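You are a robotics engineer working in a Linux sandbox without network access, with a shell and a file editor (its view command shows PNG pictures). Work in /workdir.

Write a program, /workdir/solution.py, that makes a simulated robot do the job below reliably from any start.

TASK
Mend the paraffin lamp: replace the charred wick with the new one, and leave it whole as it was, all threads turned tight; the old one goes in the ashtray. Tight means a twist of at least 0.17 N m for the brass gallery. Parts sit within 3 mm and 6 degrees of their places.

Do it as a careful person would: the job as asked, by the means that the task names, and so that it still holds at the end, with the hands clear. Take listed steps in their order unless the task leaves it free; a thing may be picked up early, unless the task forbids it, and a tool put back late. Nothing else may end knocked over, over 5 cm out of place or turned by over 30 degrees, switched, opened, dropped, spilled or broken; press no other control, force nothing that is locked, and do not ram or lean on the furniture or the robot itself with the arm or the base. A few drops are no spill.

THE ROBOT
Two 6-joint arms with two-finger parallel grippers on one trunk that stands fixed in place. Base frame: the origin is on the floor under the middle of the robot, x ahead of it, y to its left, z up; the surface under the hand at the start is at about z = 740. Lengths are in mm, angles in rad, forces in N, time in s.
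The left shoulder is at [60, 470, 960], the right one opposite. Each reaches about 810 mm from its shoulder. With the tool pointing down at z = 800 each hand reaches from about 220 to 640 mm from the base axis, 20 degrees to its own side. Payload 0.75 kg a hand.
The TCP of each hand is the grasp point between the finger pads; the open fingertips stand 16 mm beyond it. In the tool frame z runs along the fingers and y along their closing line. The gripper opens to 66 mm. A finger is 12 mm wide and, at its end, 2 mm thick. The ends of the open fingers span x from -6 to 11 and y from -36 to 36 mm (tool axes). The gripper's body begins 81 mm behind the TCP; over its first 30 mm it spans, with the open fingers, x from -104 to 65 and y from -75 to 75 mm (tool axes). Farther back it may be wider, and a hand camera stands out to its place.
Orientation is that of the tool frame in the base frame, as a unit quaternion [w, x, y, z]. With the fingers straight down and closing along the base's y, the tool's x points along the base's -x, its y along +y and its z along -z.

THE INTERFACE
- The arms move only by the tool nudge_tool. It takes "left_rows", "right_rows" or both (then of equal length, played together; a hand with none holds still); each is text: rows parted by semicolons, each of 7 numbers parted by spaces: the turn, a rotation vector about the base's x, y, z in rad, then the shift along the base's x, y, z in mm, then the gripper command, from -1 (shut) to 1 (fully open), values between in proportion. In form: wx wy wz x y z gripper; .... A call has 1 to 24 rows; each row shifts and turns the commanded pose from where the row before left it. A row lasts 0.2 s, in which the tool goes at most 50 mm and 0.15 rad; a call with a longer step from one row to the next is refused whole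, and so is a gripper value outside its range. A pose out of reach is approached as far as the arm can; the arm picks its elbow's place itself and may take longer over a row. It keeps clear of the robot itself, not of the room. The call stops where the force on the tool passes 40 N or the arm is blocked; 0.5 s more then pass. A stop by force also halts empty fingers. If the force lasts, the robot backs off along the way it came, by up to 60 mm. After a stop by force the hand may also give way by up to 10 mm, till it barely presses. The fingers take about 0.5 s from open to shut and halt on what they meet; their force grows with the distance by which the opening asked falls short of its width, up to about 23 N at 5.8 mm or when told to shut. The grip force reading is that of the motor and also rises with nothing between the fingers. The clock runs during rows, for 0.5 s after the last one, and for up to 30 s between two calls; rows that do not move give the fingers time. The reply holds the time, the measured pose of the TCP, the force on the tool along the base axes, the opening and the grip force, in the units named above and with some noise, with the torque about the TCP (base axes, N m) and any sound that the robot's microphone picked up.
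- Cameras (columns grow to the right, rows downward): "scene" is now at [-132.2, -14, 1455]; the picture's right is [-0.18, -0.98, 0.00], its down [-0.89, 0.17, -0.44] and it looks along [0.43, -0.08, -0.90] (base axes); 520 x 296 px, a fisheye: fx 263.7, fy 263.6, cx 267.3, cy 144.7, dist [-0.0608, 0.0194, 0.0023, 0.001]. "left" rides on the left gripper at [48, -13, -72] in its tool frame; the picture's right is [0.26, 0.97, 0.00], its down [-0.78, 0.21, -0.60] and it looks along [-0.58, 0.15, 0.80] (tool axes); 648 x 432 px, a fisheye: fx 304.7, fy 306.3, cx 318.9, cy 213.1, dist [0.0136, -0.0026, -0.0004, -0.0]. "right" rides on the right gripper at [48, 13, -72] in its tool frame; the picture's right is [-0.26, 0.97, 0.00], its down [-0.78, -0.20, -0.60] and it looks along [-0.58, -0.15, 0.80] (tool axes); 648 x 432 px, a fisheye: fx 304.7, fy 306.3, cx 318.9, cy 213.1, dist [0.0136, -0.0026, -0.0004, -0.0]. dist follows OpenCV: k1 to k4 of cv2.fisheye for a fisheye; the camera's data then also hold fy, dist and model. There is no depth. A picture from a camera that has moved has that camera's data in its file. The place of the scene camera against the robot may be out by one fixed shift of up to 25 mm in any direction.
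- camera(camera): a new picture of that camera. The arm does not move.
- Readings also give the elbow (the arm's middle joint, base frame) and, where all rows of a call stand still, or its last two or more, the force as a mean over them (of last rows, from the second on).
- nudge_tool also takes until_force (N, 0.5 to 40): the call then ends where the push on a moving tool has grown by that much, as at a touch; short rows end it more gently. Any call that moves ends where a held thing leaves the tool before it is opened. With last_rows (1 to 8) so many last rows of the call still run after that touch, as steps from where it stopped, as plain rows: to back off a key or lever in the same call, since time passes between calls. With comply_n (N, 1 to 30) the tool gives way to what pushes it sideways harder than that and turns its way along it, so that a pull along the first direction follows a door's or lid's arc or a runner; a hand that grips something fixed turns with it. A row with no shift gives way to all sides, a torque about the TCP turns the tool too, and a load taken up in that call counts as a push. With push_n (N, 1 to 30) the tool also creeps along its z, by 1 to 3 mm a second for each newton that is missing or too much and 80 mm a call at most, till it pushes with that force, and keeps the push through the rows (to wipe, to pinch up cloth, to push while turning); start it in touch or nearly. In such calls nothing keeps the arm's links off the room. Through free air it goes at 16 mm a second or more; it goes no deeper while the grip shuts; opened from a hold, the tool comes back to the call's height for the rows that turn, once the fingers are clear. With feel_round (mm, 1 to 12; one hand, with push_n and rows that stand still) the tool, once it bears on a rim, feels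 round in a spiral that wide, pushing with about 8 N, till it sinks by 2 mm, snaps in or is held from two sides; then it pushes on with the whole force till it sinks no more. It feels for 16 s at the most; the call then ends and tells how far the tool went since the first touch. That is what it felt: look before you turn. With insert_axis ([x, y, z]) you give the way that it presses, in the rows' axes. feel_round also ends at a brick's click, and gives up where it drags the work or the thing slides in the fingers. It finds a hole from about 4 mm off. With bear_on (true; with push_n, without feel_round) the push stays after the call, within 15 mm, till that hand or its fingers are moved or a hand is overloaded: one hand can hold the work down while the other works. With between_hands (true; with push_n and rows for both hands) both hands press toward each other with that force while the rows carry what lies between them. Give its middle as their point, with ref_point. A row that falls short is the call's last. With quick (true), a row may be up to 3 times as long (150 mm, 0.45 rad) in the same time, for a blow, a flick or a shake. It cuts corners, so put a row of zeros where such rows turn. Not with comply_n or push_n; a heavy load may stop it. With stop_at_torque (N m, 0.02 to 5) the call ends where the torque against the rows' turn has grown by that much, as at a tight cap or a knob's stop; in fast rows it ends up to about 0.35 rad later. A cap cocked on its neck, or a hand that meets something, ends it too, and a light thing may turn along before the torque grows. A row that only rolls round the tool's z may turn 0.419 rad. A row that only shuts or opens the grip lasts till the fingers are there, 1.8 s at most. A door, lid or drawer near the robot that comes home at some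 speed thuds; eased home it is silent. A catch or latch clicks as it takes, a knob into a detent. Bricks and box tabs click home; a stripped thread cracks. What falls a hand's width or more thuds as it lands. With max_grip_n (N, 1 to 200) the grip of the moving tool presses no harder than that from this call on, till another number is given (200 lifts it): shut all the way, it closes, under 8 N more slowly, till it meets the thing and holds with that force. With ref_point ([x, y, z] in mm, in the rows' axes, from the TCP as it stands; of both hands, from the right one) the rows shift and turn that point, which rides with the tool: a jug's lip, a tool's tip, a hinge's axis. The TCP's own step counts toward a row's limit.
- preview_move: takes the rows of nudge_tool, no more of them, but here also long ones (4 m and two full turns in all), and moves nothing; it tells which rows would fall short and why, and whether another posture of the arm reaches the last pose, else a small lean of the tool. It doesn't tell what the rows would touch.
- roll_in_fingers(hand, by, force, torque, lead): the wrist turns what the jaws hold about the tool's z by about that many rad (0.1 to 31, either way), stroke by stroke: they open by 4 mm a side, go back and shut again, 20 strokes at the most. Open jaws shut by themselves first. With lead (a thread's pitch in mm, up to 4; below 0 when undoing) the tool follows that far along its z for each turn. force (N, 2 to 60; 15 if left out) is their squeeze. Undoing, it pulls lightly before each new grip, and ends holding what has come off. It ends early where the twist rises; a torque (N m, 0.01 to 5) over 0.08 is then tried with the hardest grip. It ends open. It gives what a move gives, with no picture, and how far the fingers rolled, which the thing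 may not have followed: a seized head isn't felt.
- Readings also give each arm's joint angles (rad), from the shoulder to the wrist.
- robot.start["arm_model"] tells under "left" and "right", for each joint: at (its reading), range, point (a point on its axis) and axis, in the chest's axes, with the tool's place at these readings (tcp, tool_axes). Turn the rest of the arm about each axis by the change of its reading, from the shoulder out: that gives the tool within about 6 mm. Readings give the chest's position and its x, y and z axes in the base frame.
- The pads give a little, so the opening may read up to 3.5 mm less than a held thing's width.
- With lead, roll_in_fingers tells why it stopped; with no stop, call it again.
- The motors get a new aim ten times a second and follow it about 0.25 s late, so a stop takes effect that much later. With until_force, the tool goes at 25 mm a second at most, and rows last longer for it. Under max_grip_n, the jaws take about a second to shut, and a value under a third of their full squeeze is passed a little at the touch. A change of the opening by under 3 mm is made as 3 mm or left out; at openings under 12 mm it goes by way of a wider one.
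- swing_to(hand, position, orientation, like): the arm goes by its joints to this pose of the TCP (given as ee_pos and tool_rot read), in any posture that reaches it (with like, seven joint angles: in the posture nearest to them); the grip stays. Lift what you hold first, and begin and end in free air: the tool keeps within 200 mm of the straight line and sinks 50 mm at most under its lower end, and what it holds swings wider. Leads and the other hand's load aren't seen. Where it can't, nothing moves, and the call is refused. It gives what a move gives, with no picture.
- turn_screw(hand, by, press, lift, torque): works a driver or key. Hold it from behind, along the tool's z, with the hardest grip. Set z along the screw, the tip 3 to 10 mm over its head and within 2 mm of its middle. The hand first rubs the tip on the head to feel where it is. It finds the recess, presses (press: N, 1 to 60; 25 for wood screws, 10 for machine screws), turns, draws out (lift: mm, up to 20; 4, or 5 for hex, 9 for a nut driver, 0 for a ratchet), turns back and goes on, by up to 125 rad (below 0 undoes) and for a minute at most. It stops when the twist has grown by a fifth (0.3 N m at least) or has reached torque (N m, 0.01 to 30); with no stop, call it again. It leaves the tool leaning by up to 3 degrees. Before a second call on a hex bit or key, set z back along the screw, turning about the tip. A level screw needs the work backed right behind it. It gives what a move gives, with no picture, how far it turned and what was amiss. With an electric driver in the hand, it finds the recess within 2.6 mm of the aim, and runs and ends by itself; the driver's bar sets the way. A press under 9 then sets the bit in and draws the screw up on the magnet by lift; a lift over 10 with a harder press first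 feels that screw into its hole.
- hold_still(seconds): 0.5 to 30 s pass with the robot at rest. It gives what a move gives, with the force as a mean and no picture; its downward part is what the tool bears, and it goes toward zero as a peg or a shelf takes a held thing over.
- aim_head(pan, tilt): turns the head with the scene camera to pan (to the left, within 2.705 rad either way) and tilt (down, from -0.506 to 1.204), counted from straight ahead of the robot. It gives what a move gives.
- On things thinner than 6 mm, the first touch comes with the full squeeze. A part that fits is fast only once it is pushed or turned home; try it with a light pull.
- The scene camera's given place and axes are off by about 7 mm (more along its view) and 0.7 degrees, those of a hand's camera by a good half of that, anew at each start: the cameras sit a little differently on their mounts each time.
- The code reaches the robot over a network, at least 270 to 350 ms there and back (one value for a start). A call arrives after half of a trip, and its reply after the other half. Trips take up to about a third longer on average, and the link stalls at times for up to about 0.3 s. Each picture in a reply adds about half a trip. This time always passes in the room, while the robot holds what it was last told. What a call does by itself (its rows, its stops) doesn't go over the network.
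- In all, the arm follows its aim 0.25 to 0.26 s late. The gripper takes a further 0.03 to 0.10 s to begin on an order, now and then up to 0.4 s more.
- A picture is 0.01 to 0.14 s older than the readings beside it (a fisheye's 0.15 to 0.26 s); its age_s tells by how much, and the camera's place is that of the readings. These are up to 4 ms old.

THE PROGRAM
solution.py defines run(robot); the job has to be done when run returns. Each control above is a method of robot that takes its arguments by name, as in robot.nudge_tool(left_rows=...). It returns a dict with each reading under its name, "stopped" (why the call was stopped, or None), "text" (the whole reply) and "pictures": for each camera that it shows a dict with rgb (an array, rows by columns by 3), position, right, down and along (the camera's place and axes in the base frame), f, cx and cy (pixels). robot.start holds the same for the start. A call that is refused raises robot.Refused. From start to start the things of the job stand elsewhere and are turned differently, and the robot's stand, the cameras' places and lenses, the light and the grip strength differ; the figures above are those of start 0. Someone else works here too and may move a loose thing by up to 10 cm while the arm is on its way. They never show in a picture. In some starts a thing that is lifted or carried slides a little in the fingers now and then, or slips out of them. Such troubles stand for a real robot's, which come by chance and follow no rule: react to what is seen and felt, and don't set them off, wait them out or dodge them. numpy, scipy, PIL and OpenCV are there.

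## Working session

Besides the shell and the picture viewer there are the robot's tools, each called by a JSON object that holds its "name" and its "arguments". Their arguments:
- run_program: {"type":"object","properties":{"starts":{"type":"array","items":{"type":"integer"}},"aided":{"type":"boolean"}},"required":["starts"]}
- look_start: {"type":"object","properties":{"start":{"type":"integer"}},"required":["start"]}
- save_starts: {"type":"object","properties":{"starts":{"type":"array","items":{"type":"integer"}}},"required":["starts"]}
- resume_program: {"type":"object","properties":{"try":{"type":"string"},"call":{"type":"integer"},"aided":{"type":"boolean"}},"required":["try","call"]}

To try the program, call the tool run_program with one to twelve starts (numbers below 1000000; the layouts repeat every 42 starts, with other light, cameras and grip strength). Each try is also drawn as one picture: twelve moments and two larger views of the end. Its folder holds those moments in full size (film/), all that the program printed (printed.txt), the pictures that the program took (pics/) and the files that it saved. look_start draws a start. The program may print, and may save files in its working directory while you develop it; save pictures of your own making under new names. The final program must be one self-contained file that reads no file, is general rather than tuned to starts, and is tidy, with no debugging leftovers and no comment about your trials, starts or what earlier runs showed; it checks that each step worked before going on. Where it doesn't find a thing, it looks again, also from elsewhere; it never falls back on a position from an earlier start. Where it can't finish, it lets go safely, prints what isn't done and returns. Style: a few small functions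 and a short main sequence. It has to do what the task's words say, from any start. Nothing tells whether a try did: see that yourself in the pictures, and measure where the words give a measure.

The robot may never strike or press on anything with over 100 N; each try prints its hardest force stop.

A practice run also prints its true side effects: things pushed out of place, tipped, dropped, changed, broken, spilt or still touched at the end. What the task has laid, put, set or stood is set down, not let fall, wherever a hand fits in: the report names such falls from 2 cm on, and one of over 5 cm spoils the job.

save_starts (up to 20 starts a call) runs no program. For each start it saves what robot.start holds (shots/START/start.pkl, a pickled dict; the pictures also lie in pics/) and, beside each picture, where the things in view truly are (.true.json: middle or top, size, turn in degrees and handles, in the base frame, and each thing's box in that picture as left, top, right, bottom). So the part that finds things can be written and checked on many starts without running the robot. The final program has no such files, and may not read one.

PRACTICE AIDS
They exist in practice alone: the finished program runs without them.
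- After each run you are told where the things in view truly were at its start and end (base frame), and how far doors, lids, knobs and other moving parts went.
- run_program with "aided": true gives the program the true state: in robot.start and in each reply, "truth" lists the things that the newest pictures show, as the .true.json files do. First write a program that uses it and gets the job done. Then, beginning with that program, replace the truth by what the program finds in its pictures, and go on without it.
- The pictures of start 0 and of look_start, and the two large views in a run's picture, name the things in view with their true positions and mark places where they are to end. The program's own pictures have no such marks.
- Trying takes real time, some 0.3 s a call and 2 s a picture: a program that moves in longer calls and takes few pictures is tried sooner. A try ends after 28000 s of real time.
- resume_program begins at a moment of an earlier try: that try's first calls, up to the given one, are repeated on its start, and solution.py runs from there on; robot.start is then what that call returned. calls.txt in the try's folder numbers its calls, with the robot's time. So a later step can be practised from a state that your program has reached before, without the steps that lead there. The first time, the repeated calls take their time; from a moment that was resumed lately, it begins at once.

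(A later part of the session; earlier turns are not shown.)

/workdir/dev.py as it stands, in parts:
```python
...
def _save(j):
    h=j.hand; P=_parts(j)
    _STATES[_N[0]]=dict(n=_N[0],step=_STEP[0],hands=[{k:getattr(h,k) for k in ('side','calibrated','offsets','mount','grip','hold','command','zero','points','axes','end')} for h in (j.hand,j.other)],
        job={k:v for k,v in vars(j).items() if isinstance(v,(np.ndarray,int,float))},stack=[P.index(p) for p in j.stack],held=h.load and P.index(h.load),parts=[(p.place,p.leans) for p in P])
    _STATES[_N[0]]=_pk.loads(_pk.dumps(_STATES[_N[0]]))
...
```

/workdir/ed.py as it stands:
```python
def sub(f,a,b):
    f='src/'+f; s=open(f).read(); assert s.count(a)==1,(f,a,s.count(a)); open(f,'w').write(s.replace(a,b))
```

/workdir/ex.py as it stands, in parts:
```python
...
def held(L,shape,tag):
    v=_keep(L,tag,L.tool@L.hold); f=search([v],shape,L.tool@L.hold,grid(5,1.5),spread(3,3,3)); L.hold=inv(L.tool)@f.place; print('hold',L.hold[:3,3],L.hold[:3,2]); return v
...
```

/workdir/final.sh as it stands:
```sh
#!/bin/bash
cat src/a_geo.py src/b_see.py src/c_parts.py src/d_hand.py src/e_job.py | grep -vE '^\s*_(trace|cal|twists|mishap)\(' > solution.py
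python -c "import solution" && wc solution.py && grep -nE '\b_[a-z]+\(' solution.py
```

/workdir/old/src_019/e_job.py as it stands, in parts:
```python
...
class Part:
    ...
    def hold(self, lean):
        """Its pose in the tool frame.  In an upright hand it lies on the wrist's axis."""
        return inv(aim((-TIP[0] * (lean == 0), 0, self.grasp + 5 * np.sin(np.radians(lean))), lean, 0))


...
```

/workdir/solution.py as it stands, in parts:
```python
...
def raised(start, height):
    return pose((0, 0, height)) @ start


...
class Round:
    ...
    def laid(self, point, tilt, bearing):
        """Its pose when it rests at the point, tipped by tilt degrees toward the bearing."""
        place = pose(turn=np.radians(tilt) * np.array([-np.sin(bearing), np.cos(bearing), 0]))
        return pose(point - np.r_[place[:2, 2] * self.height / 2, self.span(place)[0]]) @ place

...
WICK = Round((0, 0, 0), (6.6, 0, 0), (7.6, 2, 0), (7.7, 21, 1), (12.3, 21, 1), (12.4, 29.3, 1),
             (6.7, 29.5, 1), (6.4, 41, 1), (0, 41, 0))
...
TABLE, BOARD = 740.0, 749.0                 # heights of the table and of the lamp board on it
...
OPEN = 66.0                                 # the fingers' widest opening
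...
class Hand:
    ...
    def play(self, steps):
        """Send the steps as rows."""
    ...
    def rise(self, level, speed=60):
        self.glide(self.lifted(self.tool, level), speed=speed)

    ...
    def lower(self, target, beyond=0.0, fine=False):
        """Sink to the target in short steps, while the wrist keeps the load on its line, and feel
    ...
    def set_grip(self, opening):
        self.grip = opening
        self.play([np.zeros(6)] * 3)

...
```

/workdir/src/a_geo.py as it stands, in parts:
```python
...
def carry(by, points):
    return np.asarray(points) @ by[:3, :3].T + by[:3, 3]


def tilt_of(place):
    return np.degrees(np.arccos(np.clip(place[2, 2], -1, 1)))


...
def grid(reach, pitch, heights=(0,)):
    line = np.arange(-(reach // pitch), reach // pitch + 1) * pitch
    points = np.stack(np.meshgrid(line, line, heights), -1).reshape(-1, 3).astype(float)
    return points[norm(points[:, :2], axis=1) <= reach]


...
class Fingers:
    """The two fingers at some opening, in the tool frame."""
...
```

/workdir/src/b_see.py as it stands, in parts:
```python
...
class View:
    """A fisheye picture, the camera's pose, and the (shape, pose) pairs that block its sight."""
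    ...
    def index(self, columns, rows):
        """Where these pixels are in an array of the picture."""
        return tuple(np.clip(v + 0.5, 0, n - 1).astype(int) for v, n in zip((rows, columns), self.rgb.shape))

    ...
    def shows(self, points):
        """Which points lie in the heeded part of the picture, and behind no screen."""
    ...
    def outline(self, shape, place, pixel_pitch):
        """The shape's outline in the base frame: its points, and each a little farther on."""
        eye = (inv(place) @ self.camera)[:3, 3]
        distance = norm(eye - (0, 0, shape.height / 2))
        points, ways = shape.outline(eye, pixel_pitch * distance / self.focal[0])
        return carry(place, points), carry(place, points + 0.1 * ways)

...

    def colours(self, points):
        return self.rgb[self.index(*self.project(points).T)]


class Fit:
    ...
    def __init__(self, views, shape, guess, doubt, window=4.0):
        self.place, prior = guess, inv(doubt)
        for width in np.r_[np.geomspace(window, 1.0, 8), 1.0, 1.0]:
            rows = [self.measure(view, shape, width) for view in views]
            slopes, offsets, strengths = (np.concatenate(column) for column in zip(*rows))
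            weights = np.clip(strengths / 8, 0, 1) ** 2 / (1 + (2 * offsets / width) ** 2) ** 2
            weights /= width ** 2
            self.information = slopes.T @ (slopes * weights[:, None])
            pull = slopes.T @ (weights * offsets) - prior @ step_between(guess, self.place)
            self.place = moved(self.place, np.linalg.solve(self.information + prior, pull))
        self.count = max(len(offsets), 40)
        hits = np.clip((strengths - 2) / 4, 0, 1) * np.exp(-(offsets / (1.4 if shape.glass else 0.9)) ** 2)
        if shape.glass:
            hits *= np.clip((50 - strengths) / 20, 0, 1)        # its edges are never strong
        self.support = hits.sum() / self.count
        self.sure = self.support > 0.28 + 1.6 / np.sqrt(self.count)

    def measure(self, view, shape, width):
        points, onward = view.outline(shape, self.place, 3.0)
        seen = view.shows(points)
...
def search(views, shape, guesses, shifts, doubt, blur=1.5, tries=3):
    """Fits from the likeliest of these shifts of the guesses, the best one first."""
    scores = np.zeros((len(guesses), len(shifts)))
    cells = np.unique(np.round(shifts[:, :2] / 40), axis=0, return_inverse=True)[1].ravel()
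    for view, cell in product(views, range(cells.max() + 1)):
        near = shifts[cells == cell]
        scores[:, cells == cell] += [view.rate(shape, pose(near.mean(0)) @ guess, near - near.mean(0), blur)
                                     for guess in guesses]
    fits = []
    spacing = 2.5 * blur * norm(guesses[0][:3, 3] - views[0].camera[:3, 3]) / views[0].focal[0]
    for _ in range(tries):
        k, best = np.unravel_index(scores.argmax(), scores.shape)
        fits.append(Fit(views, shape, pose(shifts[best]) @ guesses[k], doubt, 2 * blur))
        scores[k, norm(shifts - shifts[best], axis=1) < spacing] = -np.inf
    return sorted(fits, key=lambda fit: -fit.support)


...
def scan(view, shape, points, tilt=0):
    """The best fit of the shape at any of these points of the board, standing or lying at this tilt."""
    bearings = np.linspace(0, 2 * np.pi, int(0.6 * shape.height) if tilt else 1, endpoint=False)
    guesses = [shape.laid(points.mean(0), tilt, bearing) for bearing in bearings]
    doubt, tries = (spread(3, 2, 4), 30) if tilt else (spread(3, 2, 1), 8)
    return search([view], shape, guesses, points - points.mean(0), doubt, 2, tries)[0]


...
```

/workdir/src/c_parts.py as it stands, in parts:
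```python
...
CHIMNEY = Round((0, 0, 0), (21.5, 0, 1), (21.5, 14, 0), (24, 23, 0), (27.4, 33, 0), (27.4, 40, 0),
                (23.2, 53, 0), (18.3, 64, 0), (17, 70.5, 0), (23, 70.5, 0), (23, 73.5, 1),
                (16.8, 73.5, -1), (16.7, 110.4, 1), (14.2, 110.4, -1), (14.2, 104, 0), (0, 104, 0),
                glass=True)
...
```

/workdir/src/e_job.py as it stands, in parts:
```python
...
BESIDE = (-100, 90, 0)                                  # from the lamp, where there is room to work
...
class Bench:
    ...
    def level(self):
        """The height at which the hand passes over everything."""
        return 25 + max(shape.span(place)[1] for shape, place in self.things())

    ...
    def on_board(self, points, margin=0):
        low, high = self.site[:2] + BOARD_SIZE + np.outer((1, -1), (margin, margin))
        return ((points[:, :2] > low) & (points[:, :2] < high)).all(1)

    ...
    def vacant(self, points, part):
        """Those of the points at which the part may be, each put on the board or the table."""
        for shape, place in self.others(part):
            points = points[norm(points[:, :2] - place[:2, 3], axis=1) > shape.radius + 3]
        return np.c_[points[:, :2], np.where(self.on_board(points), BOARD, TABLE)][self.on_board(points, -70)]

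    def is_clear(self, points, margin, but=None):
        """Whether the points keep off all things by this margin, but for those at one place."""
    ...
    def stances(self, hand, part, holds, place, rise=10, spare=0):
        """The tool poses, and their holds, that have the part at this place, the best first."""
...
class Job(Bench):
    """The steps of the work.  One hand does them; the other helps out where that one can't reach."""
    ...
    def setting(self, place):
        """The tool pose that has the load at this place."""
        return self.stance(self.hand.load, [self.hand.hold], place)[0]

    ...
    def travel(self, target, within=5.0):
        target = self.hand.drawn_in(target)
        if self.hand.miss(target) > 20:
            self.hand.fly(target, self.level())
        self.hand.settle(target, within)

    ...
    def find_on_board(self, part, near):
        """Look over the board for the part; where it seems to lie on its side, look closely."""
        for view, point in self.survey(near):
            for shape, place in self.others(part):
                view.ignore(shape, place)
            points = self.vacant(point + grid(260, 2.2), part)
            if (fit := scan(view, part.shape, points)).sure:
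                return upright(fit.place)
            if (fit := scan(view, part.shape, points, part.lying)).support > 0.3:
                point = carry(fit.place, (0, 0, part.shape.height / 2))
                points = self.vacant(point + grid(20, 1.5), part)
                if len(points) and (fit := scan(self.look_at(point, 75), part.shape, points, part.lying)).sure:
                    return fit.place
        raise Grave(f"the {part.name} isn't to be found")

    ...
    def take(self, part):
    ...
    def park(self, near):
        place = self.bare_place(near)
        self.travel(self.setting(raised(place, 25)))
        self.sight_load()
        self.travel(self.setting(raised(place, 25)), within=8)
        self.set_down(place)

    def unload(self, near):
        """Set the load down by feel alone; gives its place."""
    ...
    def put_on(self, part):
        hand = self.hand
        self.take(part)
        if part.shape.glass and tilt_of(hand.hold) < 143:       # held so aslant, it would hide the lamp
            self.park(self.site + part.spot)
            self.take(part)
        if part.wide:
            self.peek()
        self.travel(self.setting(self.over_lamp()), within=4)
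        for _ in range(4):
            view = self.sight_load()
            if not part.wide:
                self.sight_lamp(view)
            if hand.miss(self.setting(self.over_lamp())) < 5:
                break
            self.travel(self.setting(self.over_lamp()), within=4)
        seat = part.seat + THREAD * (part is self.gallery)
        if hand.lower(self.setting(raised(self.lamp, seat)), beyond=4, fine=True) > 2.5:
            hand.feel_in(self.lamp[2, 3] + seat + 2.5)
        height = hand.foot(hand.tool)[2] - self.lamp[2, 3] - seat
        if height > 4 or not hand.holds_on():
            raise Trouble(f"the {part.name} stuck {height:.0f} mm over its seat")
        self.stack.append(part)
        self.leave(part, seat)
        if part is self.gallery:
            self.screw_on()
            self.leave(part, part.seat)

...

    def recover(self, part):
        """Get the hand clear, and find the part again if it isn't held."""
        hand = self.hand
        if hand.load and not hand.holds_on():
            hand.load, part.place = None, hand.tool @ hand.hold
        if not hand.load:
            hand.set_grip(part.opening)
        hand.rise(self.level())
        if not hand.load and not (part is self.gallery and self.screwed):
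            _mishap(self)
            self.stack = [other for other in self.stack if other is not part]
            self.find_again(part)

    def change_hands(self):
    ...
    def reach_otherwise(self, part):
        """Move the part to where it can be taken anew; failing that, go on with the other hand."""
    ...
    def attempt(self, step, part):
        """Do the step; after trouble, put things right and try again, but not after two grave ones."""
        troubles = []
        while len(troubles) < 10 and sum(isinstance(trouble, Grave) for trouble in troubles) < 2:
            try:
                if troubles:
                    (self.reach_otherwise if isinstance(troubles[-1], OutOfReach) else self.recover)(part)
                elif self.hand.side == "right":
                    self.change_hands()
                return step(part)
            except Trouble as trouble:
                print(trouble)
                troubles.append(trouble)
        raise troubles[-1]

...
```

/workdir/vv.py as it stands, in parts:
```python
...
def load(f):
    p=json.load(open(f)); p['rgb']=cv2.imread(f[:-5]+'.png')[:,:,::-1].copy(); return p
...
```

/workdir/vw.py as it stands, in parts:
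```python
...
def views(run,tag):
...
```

```bash
cd /workdir; python - <<'P'
from ed import sub
sub('e_job.py','''        if part.shape.glass and tilt_of(hand.hold) < 143:       # held so aslant, it would hide the lamp
            self.park(self.site + part.spot)
            self.take(part)
''','''        if hand.hold[0, 2] > 0.25:      # taken up lying, so that it would hide the lamp from the camera
            self.park(self.site + BESIDE)
            self.take(part)
''')
sub('b_see.py','''    def colours(self, points):
''','''    def paleness(self, shape, place):
        """The share of the outline that has less yellow within it than there is round about."""
        points, onward = self.outline(shape, place, 3.0)
        pixels, normals = (values[self.shows(points)] for values in self.normals(points, onward))
        normals *= self.focal[0] / norm((place - self.camera)[:3, 3])
        within, about = (np.divide(*self.tones[self.index(*(pixels + mm * normals).T)].T[::-2]) for mm in (8, -4))
        return np.mean(within < 0.8 * np.median(about))

    def colours(self, points):
''')
sub('b_see.py','''        self.sure = self.support > 0.28 + 1.6 / np.sqrt(self.count)
''','''        self.sure = self.support > 0.28 + 1.6 / np.sqrt(self.count)
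        if shape.glass and tilt_of(self.place) > 60 and self.support > 0.25:      # then they are faint
            self.sure = self.count > 90 and views[0].paleness(shape, self.place) > 0.5
''')
sub('e_job.py','''            if (fit := scan(view, part.shape, points, part.lying)).support > 0.3:
                point = carry(fit.place, (0, 0, part.shape.height / 2))
                points = self.vacant(point + grid(20, 1.5), part)
''','''            if (fit := scan(view, part.shape, points, part.lying)).sure or fit.support > 0.3:
                point = carry(fit.place, (0, 0, part.shape.height / 2))
                points = self.vacant(point + grid(part.shape.height / 2, 1.5), part)
''')
P
cat > t49.py <<'P'
from t43 import *
D=pickle.load(open('glass.pkl','rb'))
for name,f,cam,scr,heed,truth,F in D:
    w=View(load(f),cam,[(Fingers(g),T) for g,T in scr]); w.heeded=heed
    place,sup,n=F[0]; d=norm((carry(place,(0,0,55))-truth[:3])[:2]); a=np.degrees(np.arccos(np.clip(place[:3,2]@truth[3:]/norm(truth[3:]),-1,1)))
    pl=w.paleness(CHIMNEY,place) if sup>0 else 0
    print(name,'sup %.2f n %d pale %.2f (%.0f %.0f)'%(sup,n,pl,d,a), sup>.25 and n>90 and pl>.5, end=' | ' )
P
python t49.py | fold -w 200
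```

```text
108_80 sup 0.37 n 201 pale 0.61 (3 0) True | 108_83 sup 0.58 n 132 pale 0.82 (3 6) True | 108_85 sup 0.48 n 148 pale 0.81 (3 5) True | 108_90 sup 0.41 n 129 pale 0.67 (4 3) True | 108_93 sup 0.22 n 40
 pale 0.06 (120 4) False | 108_99 sup 0.48 n 101 pale 0.00 (90 81) False | 108_101 sup 0.24 n 70 pale 0.27 (113 162) False | 108_109 sup 0.31 n 80 pale 0.15 (117 81) False | 108_111 sup 0.38 n 88 pale
 0.72 (34 167) False | 108_114 sup 0.38 n 193 pale 0.70 (1 3) True | 108_119 sup 0.52 n 130 pale 0.82 (3 7) True | 108_122 sup 0.60 n 89 pale 0.81 (2 2) False | 108_415 sup 0.30 n 76 pale 0.12 (118 81
) False | 108_417 sup 0.43 n 171 pale 0.75 (2 4) True | 108_419 sup 0.53 n 194 pale 0.85 (6 7) True | 108_424 sup 0.37 n 109 pale 0.48 (7 1) False | 108_428 sup 0.34 n 212 pale 0.65 (1 1) True | 108_4
33 sup 0.42 n 160 pale 0.85 (1 1) True | 108_442 sup 0.42 n 160 pale 0.81 (1 1) True | 108_446 sup 0.40 n 169 pale 0.75 (1 4) True | 108_451 sup 0.40 n 199 pale 0.81 (2 1) True | 108_457 sup 0.41 n 24
9 pale 0.70 (3 1) True | 108_460 sup 0.43 n 161 pale 0.83 (1 1) True | 108_463 sup 0.29 n 76 pale 0.08 (116 80) False | 108_465 sup 0.43 n 173 pale 0.75 (2 4) True | 108_467 sup 0.52 n 206 pale 0.84 (
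6 6) True | 108_500 sup 0.32 n 150 pale 0.64 (60 160) True | 108_505 sup 0.32 n 185 pale 0.77 (4 8) True | 108_507 sup 0.33 n 222 pale 0.80 (3 9) True | 108_509 sup 0.41 n 147 pale 0.84 (4 6) True | 1
08_512 sup 0.33 n 219 pale 0.82 (4 9) True | 108_514 sup 0.28 n 175 pale 0.69 (5 10) True | 108_516 sup 0.33 n 209 pale 0.89 (6 9) True | 108_518 sup 0.21 n 42 pale 0.00 (99 27) False | 108_520 sup 0.
16 n 47 pale 0.00 (118 149) False | 108_522 sup 0.00 n 40 pale 0.00 (120 97) False | 108_525 sup 0.33 n 139 pale 0.51 (5 1) True | 108_527 sup 0.00 n 40 pale 0.00 (120 97) False | 108_529 sup 0.44 n 1
32 pale 0.74 (4 1) True | 108_531 sup 0.33 n 224 pale 0.83 (4 8) True | 
```

```bash
cd /workdir; python - <<'P'
from ed import sub
sub('b_see.py','''    return sorted(fits, key=lambda fit: -fit.support)
''','''    return sorted(fits, key=lambda fit: (fit.sure, fit.support), reverse=True)
''')
sub('e_job.py','''    def recover(self, part):
        """Get the hand clear, and find the part again if it isn't held."""
''','''    def recover(self, part, afresh=False):
        """Get the hand clear, and find the part again if it isn't held; afresh: set it down if it is."""
''')
sub('e_job.py','''        hand.rise(self.level())
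        if not hand.load and not (part is self.gallery and self.screwed):
''','''        hand.rise(self.level())
        if hand.load and afresh:
            part.place = self.unload(self.site + BESIDE)
            hand.rise(self.level())
        if not hand.load and not (part is self.gallery and self.screwed):
''')
sub('e_job.py','''                if troubles:
                    (self.reach_otherwise if isinstance(troubles[-1], OutOfReach) else self.recover)(part)
''','''                if troubles and isinstance(troubles[-1], OutOfReach):
                    self.reach_otherwise(part)
                elif troubles:
                    self.recover(part, afresh=len(troubles) % 2 == 0)
''')
P
cat > x7.py <<'P'

# deliberate toppling, for practice only
_att=Job.attempt; _RNG=[None]
def _scatter(j,part,home):
    h=j.hand
    if _RNG[0] is None: _RNG[0]=np.random.default_rng(int(abs(h.offsets[0])*1e7)+globals().get('_SEED',0))
    r=_RNG[0]; j.take(part); S=part.shape
    for _ in range(3000):
        a=r.uniform(0,6.3); b=r.uniform(0,6.3)
        c=home[:3,3]+r.uniform(40,100)*np.array([np.cos(a),np.sin(a),0]) if S is WICK else j.site+np.array(part.spot)*r.uniform(.2,1)+r.uniform(0,90)*np.array([np.cos(a),np.sin(a),0])
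        c[2]=BOARD; u=np.array([np.cos(b),np.sin(b),0]); line=c+np.outer(np.linspace(-.5,.5,7),u*S.height)
        if not j.on_board(line,10).all() or not j.is_clear(line+(0,0,10),S.radius+1): continue
        place=S.laid(c-u*S.height*.35+(0,0,1),35,b)
        if any(j.stances(h,part,[h.hold],place,40)): break
    else: raise SystemExit
    T=j.setting(place); j.travel(raised(T,25)); h.lower(T,beyond=2); h.load=None; h.set_grip(OPEN); h.play([np.zeros(6)]*3); h.rise(j.level())
    print('   [%d] SCATTER %s to %s bearing %.0f'%(_N[0],part.name,c,np.degrees(b))); part.place=home
def attempt(j,step,part):
    if step.__name__=='put_on' and part in (j.new_wick,j.covers[2]):
        home=part.place
        for k in range(2):
            _att(j,lambda p:_scatter(j,p,home),part); _save(j)
            _att(j,step,part); print('   [%d] ROUND OK'%_N[0],part.name)
        if part is not j.new_wick: raise SystemExit
    else: _att(j,step,part)
Job.attempt=attempt
P
cat src/{a_geo,b_see,c_parts,d_hand,e_job}.py x7.py dev.py > solution.py; python -c "import solution"
```

```text
(no output)
```

{"name": "run_program", "arguments": {"starts": [20,21,23,24,32,33,34,36,39,40,42,55], "aided": true}}

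```text
start 20: the program ran to its end; ended at 987 s after 577 calls; force stops 0; side effects: none; picture: runs/033_start20/film.png
truly, at the start (base frame, mm): wick middle [324.0, 142.0, 769.0], turned 169.0 degrees; glass chimney middle [420.0, 130.0, 903.0], turned -90.0 degrees; opal shade middle [420.0, 130.0, 915.0], turned -90.0 degrees; brass gallery middle [420.0, 130.0, 843.0], turned -90.0 degrees; dish top [330.0, -130.0, 753.0], turned -90.0 degrees; ashtray middle [330.0, -130.0, 758.0], turned -90.0 degrees; lamp font middle [420.0, 130.0, 795.0], turned -90.0 degrees; lamp board middle [400.0, 130.0, 756.0], turned -90.0 degrees
truly, at the end (base frame, mm): burner cone middle [420.0, 129.0, 854.0], turned -88.0 degrees; glass chimney middle [462.0, 334.0, 774.0], turned 70.0 degrees; opal shade middle [334.0, 453.0, 779.0], turned -49.0 degrees; brass gallery middle [420.0, 130.0, 843.0], turned 31.0 degrees; charred wick middle [325.0, -114.0, 773.0], turned -112.0 degrees; dish top [331.0, -131.0, 753.0], turned -90.0 degrees; lamp font middle [420.0, 130.0, 795.0], turned -90.0 degrees; ashtray middle [331.0, -131.0, 758.0], turned -90.0 degrees; lamp board middle [400.0, 130.0, 756.0], turned -90.0 degrees
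the left hand can't get at [413. 356. 779.]
the right hand can't get at [413. 356. 779.]
the left hand can't get at [413. 356. 779.]
the right hand can't get at [413. 356. 779.]
the left hand can't get at [413. 356. 779.]
the right hand can't get at [413. 356. 779.]
Stopped, as the right hand can't get at [413. 356. 779.].
real time 1410 cpu 111 sim 987

start 21: the program ran to its end; ended at 1335 s after 700 calls; force stops 0; side effects: none; picture: runs/033_start21/film.png
truly, at the start (base frame, mm): wick middle [408.0, -24.0, 769.0], turned -111.0 degrees; glass chimney middle [420.0, 130.0, 903.0], turned -90.0 degrees; opal shade middle [420.0, 130.0, 915.0], turned -90.0 degrees; brass gallery middle [420.0, 130.0, 843.0], turned -90.0 degrees; dish top [330.0, -130.0, 753.0], turned -90.0 degrees; lamp font middle [420.0, 130.0, 795.0], turned -90.0 degrees; ashtray middle [330.0, -130.0, 758.0], turned -90.0 degrees; lamp board middle [400.0, 130.0, 756.0], turned -90.0 degrees; lamp leaflet middle [691.0, 146.0, 873.0], turned -91.0 degrees
truly, at the end (base frame, mm): burner cone middle [419.0, 130.0, 854.0], turned -89.0 degrees; glass chimney middle [483.0, 272.0, 774.0], turned -123.0 degrees; opal shade middle [329.0, 455.0, 779.0], turned -50.0 degrees; brass gallery middle [420.0, 130.0, 843.0], turned 54.0 degrees; charred wick middle [311.0, -109.0, 773.0], turned -113.0 degrees; dish top [325.0, -130.0, 753.0], turned -89.0 degrees; lamp font middle [420.0, 130.0, 795.0], turned -90.0 degrees; ashtray middle [325.0, -130.0, 758.0], turned -89.0 degrees; lamp board middle [400.0, 130.0, 756.0], turned -90.0 degrees
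the left hand can't get at [437. 283. 780.]
the right hand can't get at [437. 283. 780.]
the left hand can't get at [437. 283. 780.]
the right hand can't get at [437. 283. 780.]
the left hand can't get at [437. 283. 780.]
the right hand can't get at [437. 283. 780.]
Stopped, as the right hand can't get at [437. 283. 780.].
real time 1892 cpu 188 sim 1335

start 23: the program ran to its end; ended at 793 s after 461 calls; force stops 0; side effects: none; picture: runs/033_start23/film.png
truly, at the start (base frame, mm): wick middle [311.0, 88.0, 769.0], turned 159.0 degrees; glass chimney middle [420.0, 180.0, 903.0], turned -90.0 degrees; opal shade middle [420.0, 180.0, 915.0], turned -90.0 degrees; brass gallery middle [420.0, 180.0, 843.0], turned -90.0 degrees; dish top [330.0, -80.0, 753.0], turned -90.0 degrees; ashtray middle [330.0, -80.0, 758.0], turned -90.0 degrees; lamp font middle [420.0, 180.0, 795.0], turned -90.0 degrees; lamp board middle [400.0, 180.0, 756.0], turned -90.0 degrees
truly, at the end (base frame, mm): burner cone middle [419.0, 179.0, 854.0], turned -85.0 degrees; glass chimney middle [440.0, 329.0, 774.0], turned -122.0 degrees; opal shade middle [330.0, 506.0, 779.0], turned -43.0 degrees; brass gallery middle [420.0, 180.0, 843.0], turned 43.0 degrees; charred wick middle [322.0, -61.0, 773.0], turned -114.0 degrees; dish top [330.0, -80.0, 753.0], turned -90.0 degrees; lamp font middle [420.0, 180.0, 795.0], turned -90.0 degrees; lamp board middle [400.0, 180.0, 756.0], turned -90.0 degrees; ashtray middle [330.0, -80.0, 758.0], turned -90.0 degrees
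the left hand can't get at [379. 345. 780.]
the right hand can't get at [379. 345. 780.]
the left hand can't get at [379. 345. 780.]
the right hand can't get at [379. 345. 780.]
the left hand can't get at [379. 345. 780.]
the right hand can't get at [379. 345. 780.]
Stopped, as the right hand can't get at [379. 345. 780.].
real time 1115 cpu 78 sim 793

start 24: the program ran to its end; ended at 878 s after 469 calls; force stops 0; side effects: none; picture: runs/033_start24/film.png
truly, at the start (base frame, mm): wick middle [288.0, -44.0, 769.0], turned 26.0 degrees; glass chimney middle [420.0, 130.0, 903.0], turned -90.0 degrees; opal shade middle [420.0, 130.0, 915.0], turned -90.0 degrees; brass gallery middle [420.0, 130.0, 843.0], turned -90.0 degrees; dish top [386.0, -116.0, 753.0], turned 21.0 degrees; lamp font middle [420.0, 130.0, 795.0], turned -90.0 degrees; ashtray middle [386.0, -116.0, 758.0], turned 21.0 degrees; lamp board middle [400.0, 130.0, 756.0], turned -90.0 degrees
truly, at the end (base frame, mm): wick middle [304.0, 40.0, 761.0], turned 65.0 degrees; burner cone middle [478.0, 293.0, 762.0], turned -69.0 degrees; glass chimney middle [492.0, 464.0, 804.0], turned -47.0 degrees; opal shade middle [332.0, 455.0, 779.0], turned -50.0 degrees; brass gallery middle [327.0, 315.0, 767.0], turned 60.0 degrees; charred wick middle [376.0, -96.0, 773.0], turned -107.0 degrees; dish top [386.0, -116.0, 753.0], turned 21.0 degrees; lamp font middle [420.0, 130.0, 795.0], turned -90.0 degrees; ashtray middle [386.0, -116.0, 758.0], turned 21.0 degrees; lamp board middle [400.0, 130.0, 756.0], turned -90.0 degrees
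the fingers met something on their way to the new wick
the fingers met something on their way to the new wick
the fingers met something on their way to the new wick
the fingers met something on their way to the new wick
the fingers met something on their way to the new wick
the fingers met something on their way to the new wick
Stopped, as the fingers met something on their way to the new wick.
real time 1020 cpu 88 sim 877

start 32: the program ran to its end; ended at 1166 s after 660 calls; force stops 0; side effects: none; picture: runs/033_start32/film.png
truly, at the start (base frame, mm): wick middle [395.0, -98.0, 769.0], turned -169.0 degrees; glass chimney middle [420.0, 80.0, 903.0], turned -90.0 degrees; opal shade middle [420.0, 80.0, 915.0], turned -90.0 degrees; brass gallery middle [420.0, 80.0, 843.0], turned -90.0 degrees; dish top [330.0, -180.0, 753.0], turned -90.0 degrees; ashtray middle [330.0, -180.0, 758.0], turned -90.0 degrees; lamp font middle [420.0, 80.0, 795.0], turned -90.0 degrees; lamp board middle [400.0, 80.0, 756.0], turned -90.0 degrees
truly, at the end (base frame, mm): wick middle [420.0, 79.0, 840.0], turned 16.0 degrees; burner cone middle [419.0, 79.0, 854.0], turned -91.0 degrees; glass chimney middle [420.0, 79.0, 903.0], turned -153.0 degrees; opal shade middle [330.0, 404.0, 779.0], turned -55.0 degrees; brass gallery middle [420.0, 80.0, 843.0], turned 49.0 degrees; charred wick middle [324.0, -159.0, 773.0], turned -110.0 degrees; dish top [330.0, -180.0, 753.0], turned -90.0 degrees; lamp font middle [420.0, 80.0, 795.0], turned -90.0 degrees; lamp board middle [400.0, 80.0, 756.0], turned -90.0 degrees; lamp leaflet middle [719.0, 5.0, 873.0], turned -105.0 degrees; ashtray middle [330.0, -180.0, 758.0], turned -90.0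 degrees
the chimney isn't to be seen in the fingers
the chimney isn't to be seen in the fingers
EXIT
real time 1587 cpu 109 sim 1166

start 33: the program ran to its end; ended at 940 s after 544 calls; force stops 0; side effects: none; picture: runs/033_start33/film.png
truly, at the start (base frame, mm): wick middle [320.0, -64.0, 769.0], turned 63.0 degrees; glass chimney middle [470.0, 80.0, 903.0], turned -90.0 degrees; opal shade middle [470.0, 80.0, 915.0], turned -90.0 degrees; dish top [380.0, -180.0, 753.0], turned -90.0 degrees; ashtray middle [380.0, -180.0, 758.0], turned -90.0 degrees; lamp font middle [470.0, 80.0, 795.0], turned -90.0 degrees; lamp board middle [450.0, 80.0, 756.0], turned -90.0 degrees
truly, at the end (base frame, mm): burner cone middle [470.0, 80.0, 854.0], turned -89.0 degrees; glass chimney middle [471.0, 276.0, 774.0], turned -124.0 degrees; opal shade middle [380.0, 405.0, 779.0], turned -57.0 degrees; brass gallery middle [470.0, 81.0, 843.0], turned 57.0 degrees; charred wick middle [371.0, -169.0, 773.0], turned -94.0 degrees; dish top [380.0, -180.0, 753.0], turned -90.0 degrees; ashtray middle [380.0, -180.0, 758.0], turned -90.0 degrees; lamp font middle [470.0, 81.0, 795.0], turned -90.0 degrees
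the left hand can't get at [427. 306. 780.]
the right hand can't get at [427. 306. 780.]
the left hand can't get at [427. 306. 780.]
the right hand can't get at [427. 306. 780.]
the left hand can't get at [427. 306. 780.]
the right hand can't get at [427. 306. 780.]
Stopped, as the right hand can't get at [427. 306. 780.].
real time 1298 cpu 79 sim 940

start 34: the program ran to its end; ended at 1383 s after 788 calls; force stops 0; side effects: none; picture: runs/033_start34/film.png
truly, at the start (base frame, mm): wick middle [375.0, -52.0, 769.0], turned 118.0 degrees; glass chimney middle [370.0, 80.0, 903.0], turned -90.0 degrees; opal shade middle [370.0, 80.0, 915.0], turned -90.0 degrees; brass gallery middle [370.0, 80.0, 843.0], turned -90.0 degrees; dish top [330.0, -163.0, 753.0], turned 162.0 degrees; ashtray middle [330.0, -163.0, 758.0], turned 162.0 degrees; lamp font middle [370.0, 80.0, 795.0], turned -90.0 degrees; lamp board middle [350.0, 80.0, 756.0], turned -90.0 degrees
truly, at the end (base frame, mm): wick middle [370.0, 78.0, 840.0], turned -78.0 degrees; burner cone middle [370.0, 79.0, 854.0], turned -90.0 degrees; glass chimney middle [371.0, 79.0, 903.0], turned -162.0 degrees; opal shade middle [281.0, 405.0, 779.0], turned -55.0 degrees; brass gallery middle [370.0, 79.0, 843.0], turned 33.0 degrees; charred wick middle [321.0, -145.0, 773.0], turned -97.0 degrees; dish top [330.0, -164.0, 753.0], turned 162.0 degrees; lamp font middle [370.0, 79.0, 795.0], turned -90.0 degrees; lamp board middle [350.0, 80.0, 756.0], turned -90.0 degrees; lamp leaflet middle [666.0, 28.0, 873.0], turned -82.0 degrees; ashtray middle [330.0, -164.0, 758.0], turned 162.0 degrees
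the left hand can't get at [283. -25. 756.]
the left hand can't get at [370.  79. 854.]
the left hand can't get at [370.  79. 854.]
EXIT
real time 1834 cpu 121 sim 1382

start 36: the program ran to its end; ended at 1073 s after 614 calls; force stops 0; side effects: none; picture: runs/033_start36/film.png
truly, at the start (base frame, mm): wick middle [472.0, -20.0, 769.0], turned 25.0 degrees; glass chimney middle [470.0, 130.0, 903.0], turned -90.0 degrees; opal shade middle [470.0, 130.0, 915.0], turned -90.0 degrees; brass gallery middle [470.0, 130.0, 843.0], turned -90.0 degrees; dish top [358.0, -99.0, 753.0], turned -54.0 degrees; ashtray middle [358.0, -99.0, 758.0], turned -54.0 degrees; lamp font middle [470.0, 130.0, 795.0], turned -90.0 degrees; lamp board middle [450.0, 130.0, 756.0], turned -90.0 degrees
truly, at the end (base frame, mm): burner cone middle [468.0, 129.0, 854.0], turned -90.0 degrees; glass chimney middle [475.0, 311.0, 774.0], turned -123.0 degrees; opal shade middle [383.0, 454.0, 779.0], turned -52.0 degrees; brass gallery middle [469.0, 130.0, 843.0], turned -167.0 degrees; charred wick middle [345.0, -74.0, 773.0], turned -110.0 degrees; dish top [358.0, -99.0, 753.0], turned -54.0 degrees; lamp font middle [469.0, 130.0, 795.0], turned -91.0 degrees; ashtray middle [358.0, -99.0, 758.0], turned -54.0 degrees; lamp board middle [450.0, 130.0, 756.0], turned -90.0 degrees
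the left hand can't get at [418. 322. 779.]
the right hand can't get at [418. 322. 779.]
the left hand can't get at [418. 322. 779.]
the right hand can't get at [418. 322. 779.]
the left hand can't get at [418. 322. 779.]
the right hand can't get at [418. 322. 779.]
Stopped, as the right hand can't get at [418. 322. 779.].
real time 1512 cpu 106 sim 1073

start 39: the program ran to its end; ended at 1411 s after 776 calls; force stops 0; side effects: none; picture: runs/033_start39/film.png
truly, at the start (base frame, mm): wick middle [364.0, 26.0, 769.0], turned 48.0 degrees; glass chimney middle [470.0, 130.0, 903.0], turned -90.0 degrees; opal shade middle [470.0, 130.0, 915.0], turned -90.0 degrees; brass gallery middle [470.0, 130.0, 843.0], turned -90.0 degrees; dish top [444.0, -97.0, 753.0], turned -158.0 degrees; ashtray middle [444.0, -97.0, 758.0], turned -158.0 degrees; lamp font middle [470.0, 130.0, 795.0], turned -90.0 degrees; lamp board middle [450.0, 130.0, 756.0], turned -90.0 degrees
truly, at the end (base frame, mm): wick middle [469.0, 129.0, 840.0], turned -135.0 degrees; burner cone middle [468.0, 130.0, 854.0], turned -88.0 degrees; glass chimney middle [467.0, 131.0, 903.0], turned -71.0 degrees; opal shade middle [380.0, 455.0, 779.0], turned -53.0 degrees; brass gallery middle [468.0, 130.0, 843.0], turned 37.0 degrees; charred wick middle [427.0, -74.0, 773.0], turned -106.0 degrees; dish top [444.0, -97.0, 753.0], turned -158.0 degrees; lamp font middle [468.0, 130.0, 795.0], turned -91.0 degrees; lamp board middle [450.0, 130.0, 756.0], turned -90.0 degrees; ashtray middle [444.0, -97.0, 758.0], turned -158.0 degrees; lamp leaflet middle [786.0, 0.0, 873.0], turned -100.0 degrees
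the left hand can't get at [468. 131. 853.]
the new wick doesn't sit right
the chimney doesn't stay as it was put
the chimney isn't to be seen in the fingers
EXIT
real time 1969 cpu 144 sim 1410

start 40: the program ran to its end; ended at 1849 s after 846 calls; force stops 0; side effects: none; picture: runs/033_start40/film.png
truly, at the start (base frame, mm): wick middle [382.0, 65.0, 769.0], turned 37.0 degrees; glass chimney middle [470.0, 180.0, 903.0], turned -90.0 degrees; opal shade middle [470.0, 180.0, 915.0], turned -90.0 degrees; dish top [342.0, -23.0, 753.0], turned -171.0 degrees; ashtray middle [342.0, -23.0, 758.0], turned -171.0 degrees; lamp font middle [470.0, 180.0, 795.0], turned -90.0 degrees; lamp board middle [450.0, 180.0, 756.0], turned -90.0 degrees
truly, at the end (base frame, mm): burner cone middle [465.0, 186.0, 854.0], turned -108.0 degrees; glass chimney middle [537.0, 517.0, 774.0], turned 65.0 degrees; opal shade middle [379.0, 505.0, 779.0], turned -49.0 degrees; brass gallery middle [464.0, 187.0, 843.0], turned -38.0 degrees; charred wick middle [333.0, -4.0, 773.0], turned -113.0 degrees; dish top [342.0, -23.0, 753.0], turned -171.0 degrees; lamp font middle [464.0, 187.0, 795.0], turned -103.0 degrees; lamp board middle [450.0, 180.0, 756.0], turned -90.0 degrees
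the right hand's sightings of the lamp don't agree
the chimney isn't to be found
the right hand can't get at [393. 496. 781.]
the left hand can't get at [490. 544. 780.]
the right hand's sightings of the lamp don't agree
the chimney isn't to be found
Stopped, as the chimney isn't to be found.
real time 2512 cpu 466 sim 1849

start 42: the program ran to its end; ended at 1021 s after 565 calls; force stops 0; side effects: none; picture: runs/033_start42/film.png
truly, at the start (base frame, mm): wick middle [300.0, 82.0, 769.0], turned 95.0 degrees; glass chimney middle [420.0, 130.0, 903.0], turned -90.0 degrees; opal shade middle [420.0, 130.0, 915.0], turned -90.0 degrees; brass gallery middle [420.0, 130.0, 843.0], turned -90.0 degrees; dish top [330.0, -130.0, 753.0], turned -90.0 degrees; ashtray middle [330.0, -130.0, 758.0], turned -90.0 degrees; lamp font middle [420.0, 130.0, 795.0], turned -90.0 degrees; lamp board middle [400.0, 130.0, 756.0], turned -90.0 degrees
truly, at the end (base frame, mm): wick middle [355.0, 39.0, 761.0], turned 77.0 degrees; burner cone middle [478.0, 293.0, 762.0], turned -69.0 degrees; glass chimney middle [493.0, 462.0, 804.0], turned -47.0 degrees; opal shade middle [333.0, 454.0, 779.0], turned -50.0 degrees; brass gallery middle [328.0, 316.0, 767.0], turned 57.0 degrees; charred wick middle [322.0, -112.0, 773.0], turned -110.0 degrees; dish top [330.0, -130.0, 753.0], turned -90.0 degrees; lamp font middle [420.0, 130.0, 795.0], turned -90.0 degrees; ashtray middle [330.0, -130.0, 758.0], turned -90.0 degrees; lamp board middle [400.0, 130.0, 756.0], turned -90.0 degrees
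the fingers met something on their way to the new wick
the fingers met something on their way to the new wick
the fingers met something on their way to the new wick
the fingers met something on their way to the new wick
the fingers met something on their way to the new wick
the fingers met something on their way to the new wick
Stopped, as the fingers met something on their way to the new wick.
real time 1200 cpu 132 sim 1020

start 55: the program ran to its end; ended at 918 s after 512 calls; force stops 0; side effects: none; picture: runs/033_start55/film.png
truly, at the start (base frame, mm): wick middle [458.0, -29.0, 769.0], turned -129.0 degrees; glass chimney middle [470.0, 80.0, 903.0], turned -90.0 degrees; opal shade middle [470.0, 80.0, 915.0], turned -90.0 degrees; brass gallery middle [470.0, 80.0, 843.0], turned -90.0 degrees; dish top [424.0, -162.0, 753.0], turned -65.0 degrees; lamp font middle [470.0, 80.0, 795.0], turned -90.0 degrees; ashtray middle [424.0, -162.0, 758.0], turned -65.0 degrees; lamp board middle [450.0, 80.0, 756.0], turned -90.0 degrees
truly, at the end (base frame, mm): burner cone middle [471.0, 80.0, 854.0], turned -88.0 degrees; glass chimney middle [540.0, 244.0, 774.0], turned -161.0 degrees; opal shade middle [382.0, 404.0, 779.0], turned -60.0 degrees; brass gallery middle [471.0, 80.0, 843.0], turned 50.0 degrees; charred wick middle [417.0, -148.0, 773.0], turned -90.0 degrees; dish top [424.0, -163.0, 753.0], turned -65.0 degrees; ashtray middle [424.0, -163.0, 758.0], turned -65.0 degrees
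the left hand can't get at [520. 296. 781.]
the right hand can't get at [520. 296. 781.]
the left hand can't get at [520. 296. 781.]
the right hand can't get at [520. 296. 781.]
the left hand can't get at [520. 296. 781.]
the right hand can't get at [520. 296. 781.]
Stopped, as the right hand can't get at [520. 296. 781.].
real time 1297 cpu 81 sim 918
```

```bash
cd /workdir; for r in runs/033_start*; do echo "### $r"; grep -E "SCATTER|ROUND|^the |^there |Stopped|CRASH|cal right" $r/trace.txt | cut -c1-110 | uniq -c | head -14; done
```

```text
### runs/033_start20
      1    [201] SCATTER new wick to [290.7 213.9 749. ] bearing 79
      1    [240] ROUND OK new wick
      1    [266] SCATTER new wick to [330.  190.3 749. ] bearing 243
      1    [303] ROUND OK new wick
      1    [452] SCATTER chimney to [410.2 319.5 749. ] bearing 313
      1    [526] ROUND OK chimney
      1    [552] SCATTER chimney to [456.4 339.4 749. ] bearing 339
      1 the left hand can't get at [413. 356. 779.]
      1 cal right off [0. 0. 0. 0. 0. 0.] mount [-0.1  0.  -7.9 -0.1  0.4  0.2] lamp [416.9 126.1 744.5] n 4 cost 21.2
      1 the right hand can't get at [413. 356. 779.]
      1 the left hand can't get at [413. 356. 779.]
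      1 the right hand can't get at [413. 356. 779.]
      1 the left hand can't get at [413. 356. 779.]
      1 the right hand can't get at [413. 356. 779.]
### runs/033_start21
      1    [196] SCATTER new wick to [316.1  -6.3 749. ] bearing 43
      1 the left hand can't get at [302. -23. 755.]
      1 the new wick isn't to be found
      1 the left hand can't get at [ 234. -172.  746.]
      1 the fingers met something on their way to the new wick
      1 the left hand can't get at [425. 130. 854.]
      1    [431] ROUND OK new wick
      1    [455] SCATTER new wick to [410.3 -95.4 749. ] bearing 109
      1    [532] ROUND OK new wick
      1    [674] SCATTER chimney to [483.9 289.3 749. ] bearing 347
      1 the left hand can't get at [437. 283. 780.]
      1 cal right off [0. 0. 0. 0. 0. 0.] mount [ 1.9  1.4 -6.5  0.   0.  -0.2] lamp [420.  128.  746.3] n 4 cost 11.8
      1 the right hand can't get at [437. 283. 780.]
      1 the left hand can't get at [437. 283. 780.]
### runs/033_start23
      1    [195] SCATTER new wick to [309.6 158.3 749. ] bearing 249
      1    [231] ROUND OK new wick
      1    [255] SCATTER new wick to [272.9 141.1 749. ] bearing 76
      1    [291] ROUND OK new wick
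      1    [435] SCATTER chimney to [428.7 344.5 749. ] bearing 345
      1 the left hand can't get at [379. 345. 780.]
      1 cal right off [0. 0. 0. 0. 0. 0.] mount [-4.3 -0.2  1.6 -0.  -0.   0.1] lamp [422.2 176.  745.6] n 4 cost 20.3
      1 the right hand can't get at [379. 345. 780.]
      1 the left hand can't get at [379. 345. 780.]
      1 the right hand can't get at [379. 345. 780.]
      1 the left hand can't get at [379. 345. 780.]
      1 the right hand can't get at [379. 345. 780.]
      1 the left hand can't get at [379. 345. 780.]
      1 the right hand can't get at [379. 345. 780.]
### runs/033_start24
      1    [202] SCATTER new wick to [298.4  43.3 749. ] bearing 155
     10 the fingers met something on their way to the new wick
      1 Stopped, as the fingers met something on their way to the new wick.
### runs/033_start32
      1    [199] SCATTER new wick to [364.1 -19.1 749. ] bearing 161
      1    [241] ROUND OK new wick
      1    [266] SCATTER new wick to [418.5 -41.7 749. ] bearing 161
      1    [310] ROUND OK new wick
      1    [449] SCATTER chimney to [490.1 193.7 749. ] bearing 78
      1    [519] ROUND OK chimney
      1    [547] SCATTER chimney to [473.9 296.1 749. ] bearing 299
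      2 the chimney isn't to be seen in the fingers
      1    [660] ROUND OK chimney
### runs/033_start33
      1    [202] SCATTER new wick to [355.2 -30.5 749. ] bearing 98
      1    [271] ROUND OK new wick
      1    [294] SCATTER new wick to [321.7   2.6 749. ] bearing 76
      1    [371] ROUND OK new wick
      1    [519] SCATTER chimney to [456.4 265.3 749. ] bearing 324
      1 the left hand can't get at [427. 306. 780.]
      1 cal right off [0. 0. 0. 0. 0. 0.] mount [-2.2 -0.1 -1.1 -0.5 -0.1 -0.2] lamp [467.2  80.7 746. ] n 4 cost 12.3
      1 the right hand can't get at [427. 306. 780.]
      1 the left hand can't get at [427. 306. 780.]
      1 the right hand can't get at [427. 306. 780.]
      1 the left hand can't get at [427. 306. 780.]
      1 the right hand can't get at [427. 306. 780.]
      1 the left hand can't get at [427. 306. 780.]
      1 the right hand can't get at [427. 306. 780.]
### runs/033_start34
      1    [198] SCATTER new wick to [451.6 -43.6 749. ] bearing 88
      1    [268] ROUND OK new wick
      1    [293] SCATTER new wick to [304.4 -26.8 749. ] bearing 355
      1 the left hand can't get at [283. -25. 756.]
      2 the left hand can't get at [370.  79. 854.]
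      1    [492] ROUND OK new wick
      1    [633] SCATTER chimney to [321.9 214.6 749. ] bearing 348
      1    [694] ROUND OK chimney
      1    [720] SCATTER chimney to [454.1 213.8 749. ] bearing 128
      1    [788] ROUND OK chimney
### runs/033_start36
      1    [198] SCATTER new wick to [452.1  21.3 749. ] bearing 181
      1    [269] ROUND OK new wick
      1    [293] SCATTER new wick to [524.5  25.3 749. ] bearing 189
      1    [340] ROUND OK new wick
      1    [496] SCATTER chimney to [482.4 246.3 749. ] bearing 181
      1    [565] ROUND OK chimney
      1    [589] SCATTER chimney to [459.1 306.4 749. ] bearing 347
      1 the left hand can't get at [418. 322. 779.]
      1 cal right off [0. 0. 0. 0. 0. 0.] mount [-3.4 -1.6  4.1 -0.   0.4  0.1] lamp [469.5 128.8 744.6] n 4 cost 22.0
      1 the right hand can't get at [418. 322. 779.]
      1 the left hand can't get at [418. 322. 779.]
      1 the right hand can't get at [418. 322. 779.]
      1 the left hand can't get at [418. 322. 779.]
      1 the right hand can't get at [418. 322. 779.]
### runs/033_start39
      1    [197] SCATTER new wick to [347.9 -42.8 749. ] bearing 96
      1    [247] ROUND OK new wick
      1    [270] SCATTER new wick to [352.9 123.  749. ] bearing 308
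      1 the left hand can't get at [468. 131. 853.]
      1 the new wick doesn't sit right
      1    [416] ROUND OK new wick
      1    [563] SCATTER chimney to [480.  272.7 749. ] bearing 166
      1    [634] ROUND OK chimney
      1    [658] SCATTER chimney to [539.3 403.6 749. ] bearing 310
      1 the chimney doesn't stay as it was put
      1 the chimney isn't to be seen in the fingers
      1    [776] ROUND OK chimney
### runs/033_start40
      1    [214] SCATTER new wick to [437.8  58.2 749. ] bearing 139
      1 the left hand can't get at [468. 180. 852.]
      1    [320] ROUND OK new wick
      1    [344] SCATTER new wick to [330.5 137.7 749. ] bearing 13
      1 the new wick stuck 4 mm over its seat
      1 the left hand can't get at [465. 186. 852.]
      1 the left hand can't get at [326. 186. 756.]
      1    [499] ROUND OK new wick
      1    [642] SCATTER chimney to [487.3 337.4 749. ] bearing 302
      1    [713] ROUND OK chimney
      1    [738] SCATTER chimney to [523.  518.8 749. ] bearing 328
      1 the left hand can't get at [489. 543. 782.]
      1 cal right off [0. 0. 0. 0. 0. 0.] mount [ 4.1 -3.7 -1.4  0.1 -0.   0.2] lamp [461.3 187.2 744.1] n 4 cost 26.9
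      1 the right hand's sightings of the lamp don't agree
### runs/033_start42
      1    [234] SCATTER new wick to [277.7 130.3 749. ] bearing 217
      1 the fingers missed the new wick
      9 the fingers met something on their way to the new wick
      1 Stopped, as the fingers met something on their way to the new wick.
### runs/033_start55
      1    [199] SCATTER new wick to [376.5  25.7 749. ] bearing 254
      1    [273] ROUND OK new wick
      1    [296] SCATTER new wick to [393.3   5.7 749. ] bearing 137
      1    [335] ROUND OK new wick
      1    [486] SCATTER chimney to [517.5 245.3 749. ] bearing 288
      1 the left hand can't get at [520. 296. 781.]
      1 cal right off [0. 0. 0. 0. 0. 0.] mount [ 0.4  1.9 -3.3 -0.4  0.6  0. ] lamp [467.5  78.4 745.1] n 4 cost 16.5
      1 the right hand can't get at [520. 296. 781.]
      1 the left hand can't get at [520. 296. 781.]
      1 the right hand can't get at [520. 296. 781.]
      1 the left hand can't get at [520. 296. 781.]
      1 the right hand can't get at [520. 296. 781.]
      1 the left hand can't get at [520. 296. 781.]
      1 the right hand can't get at [520. 296. 781.]
```

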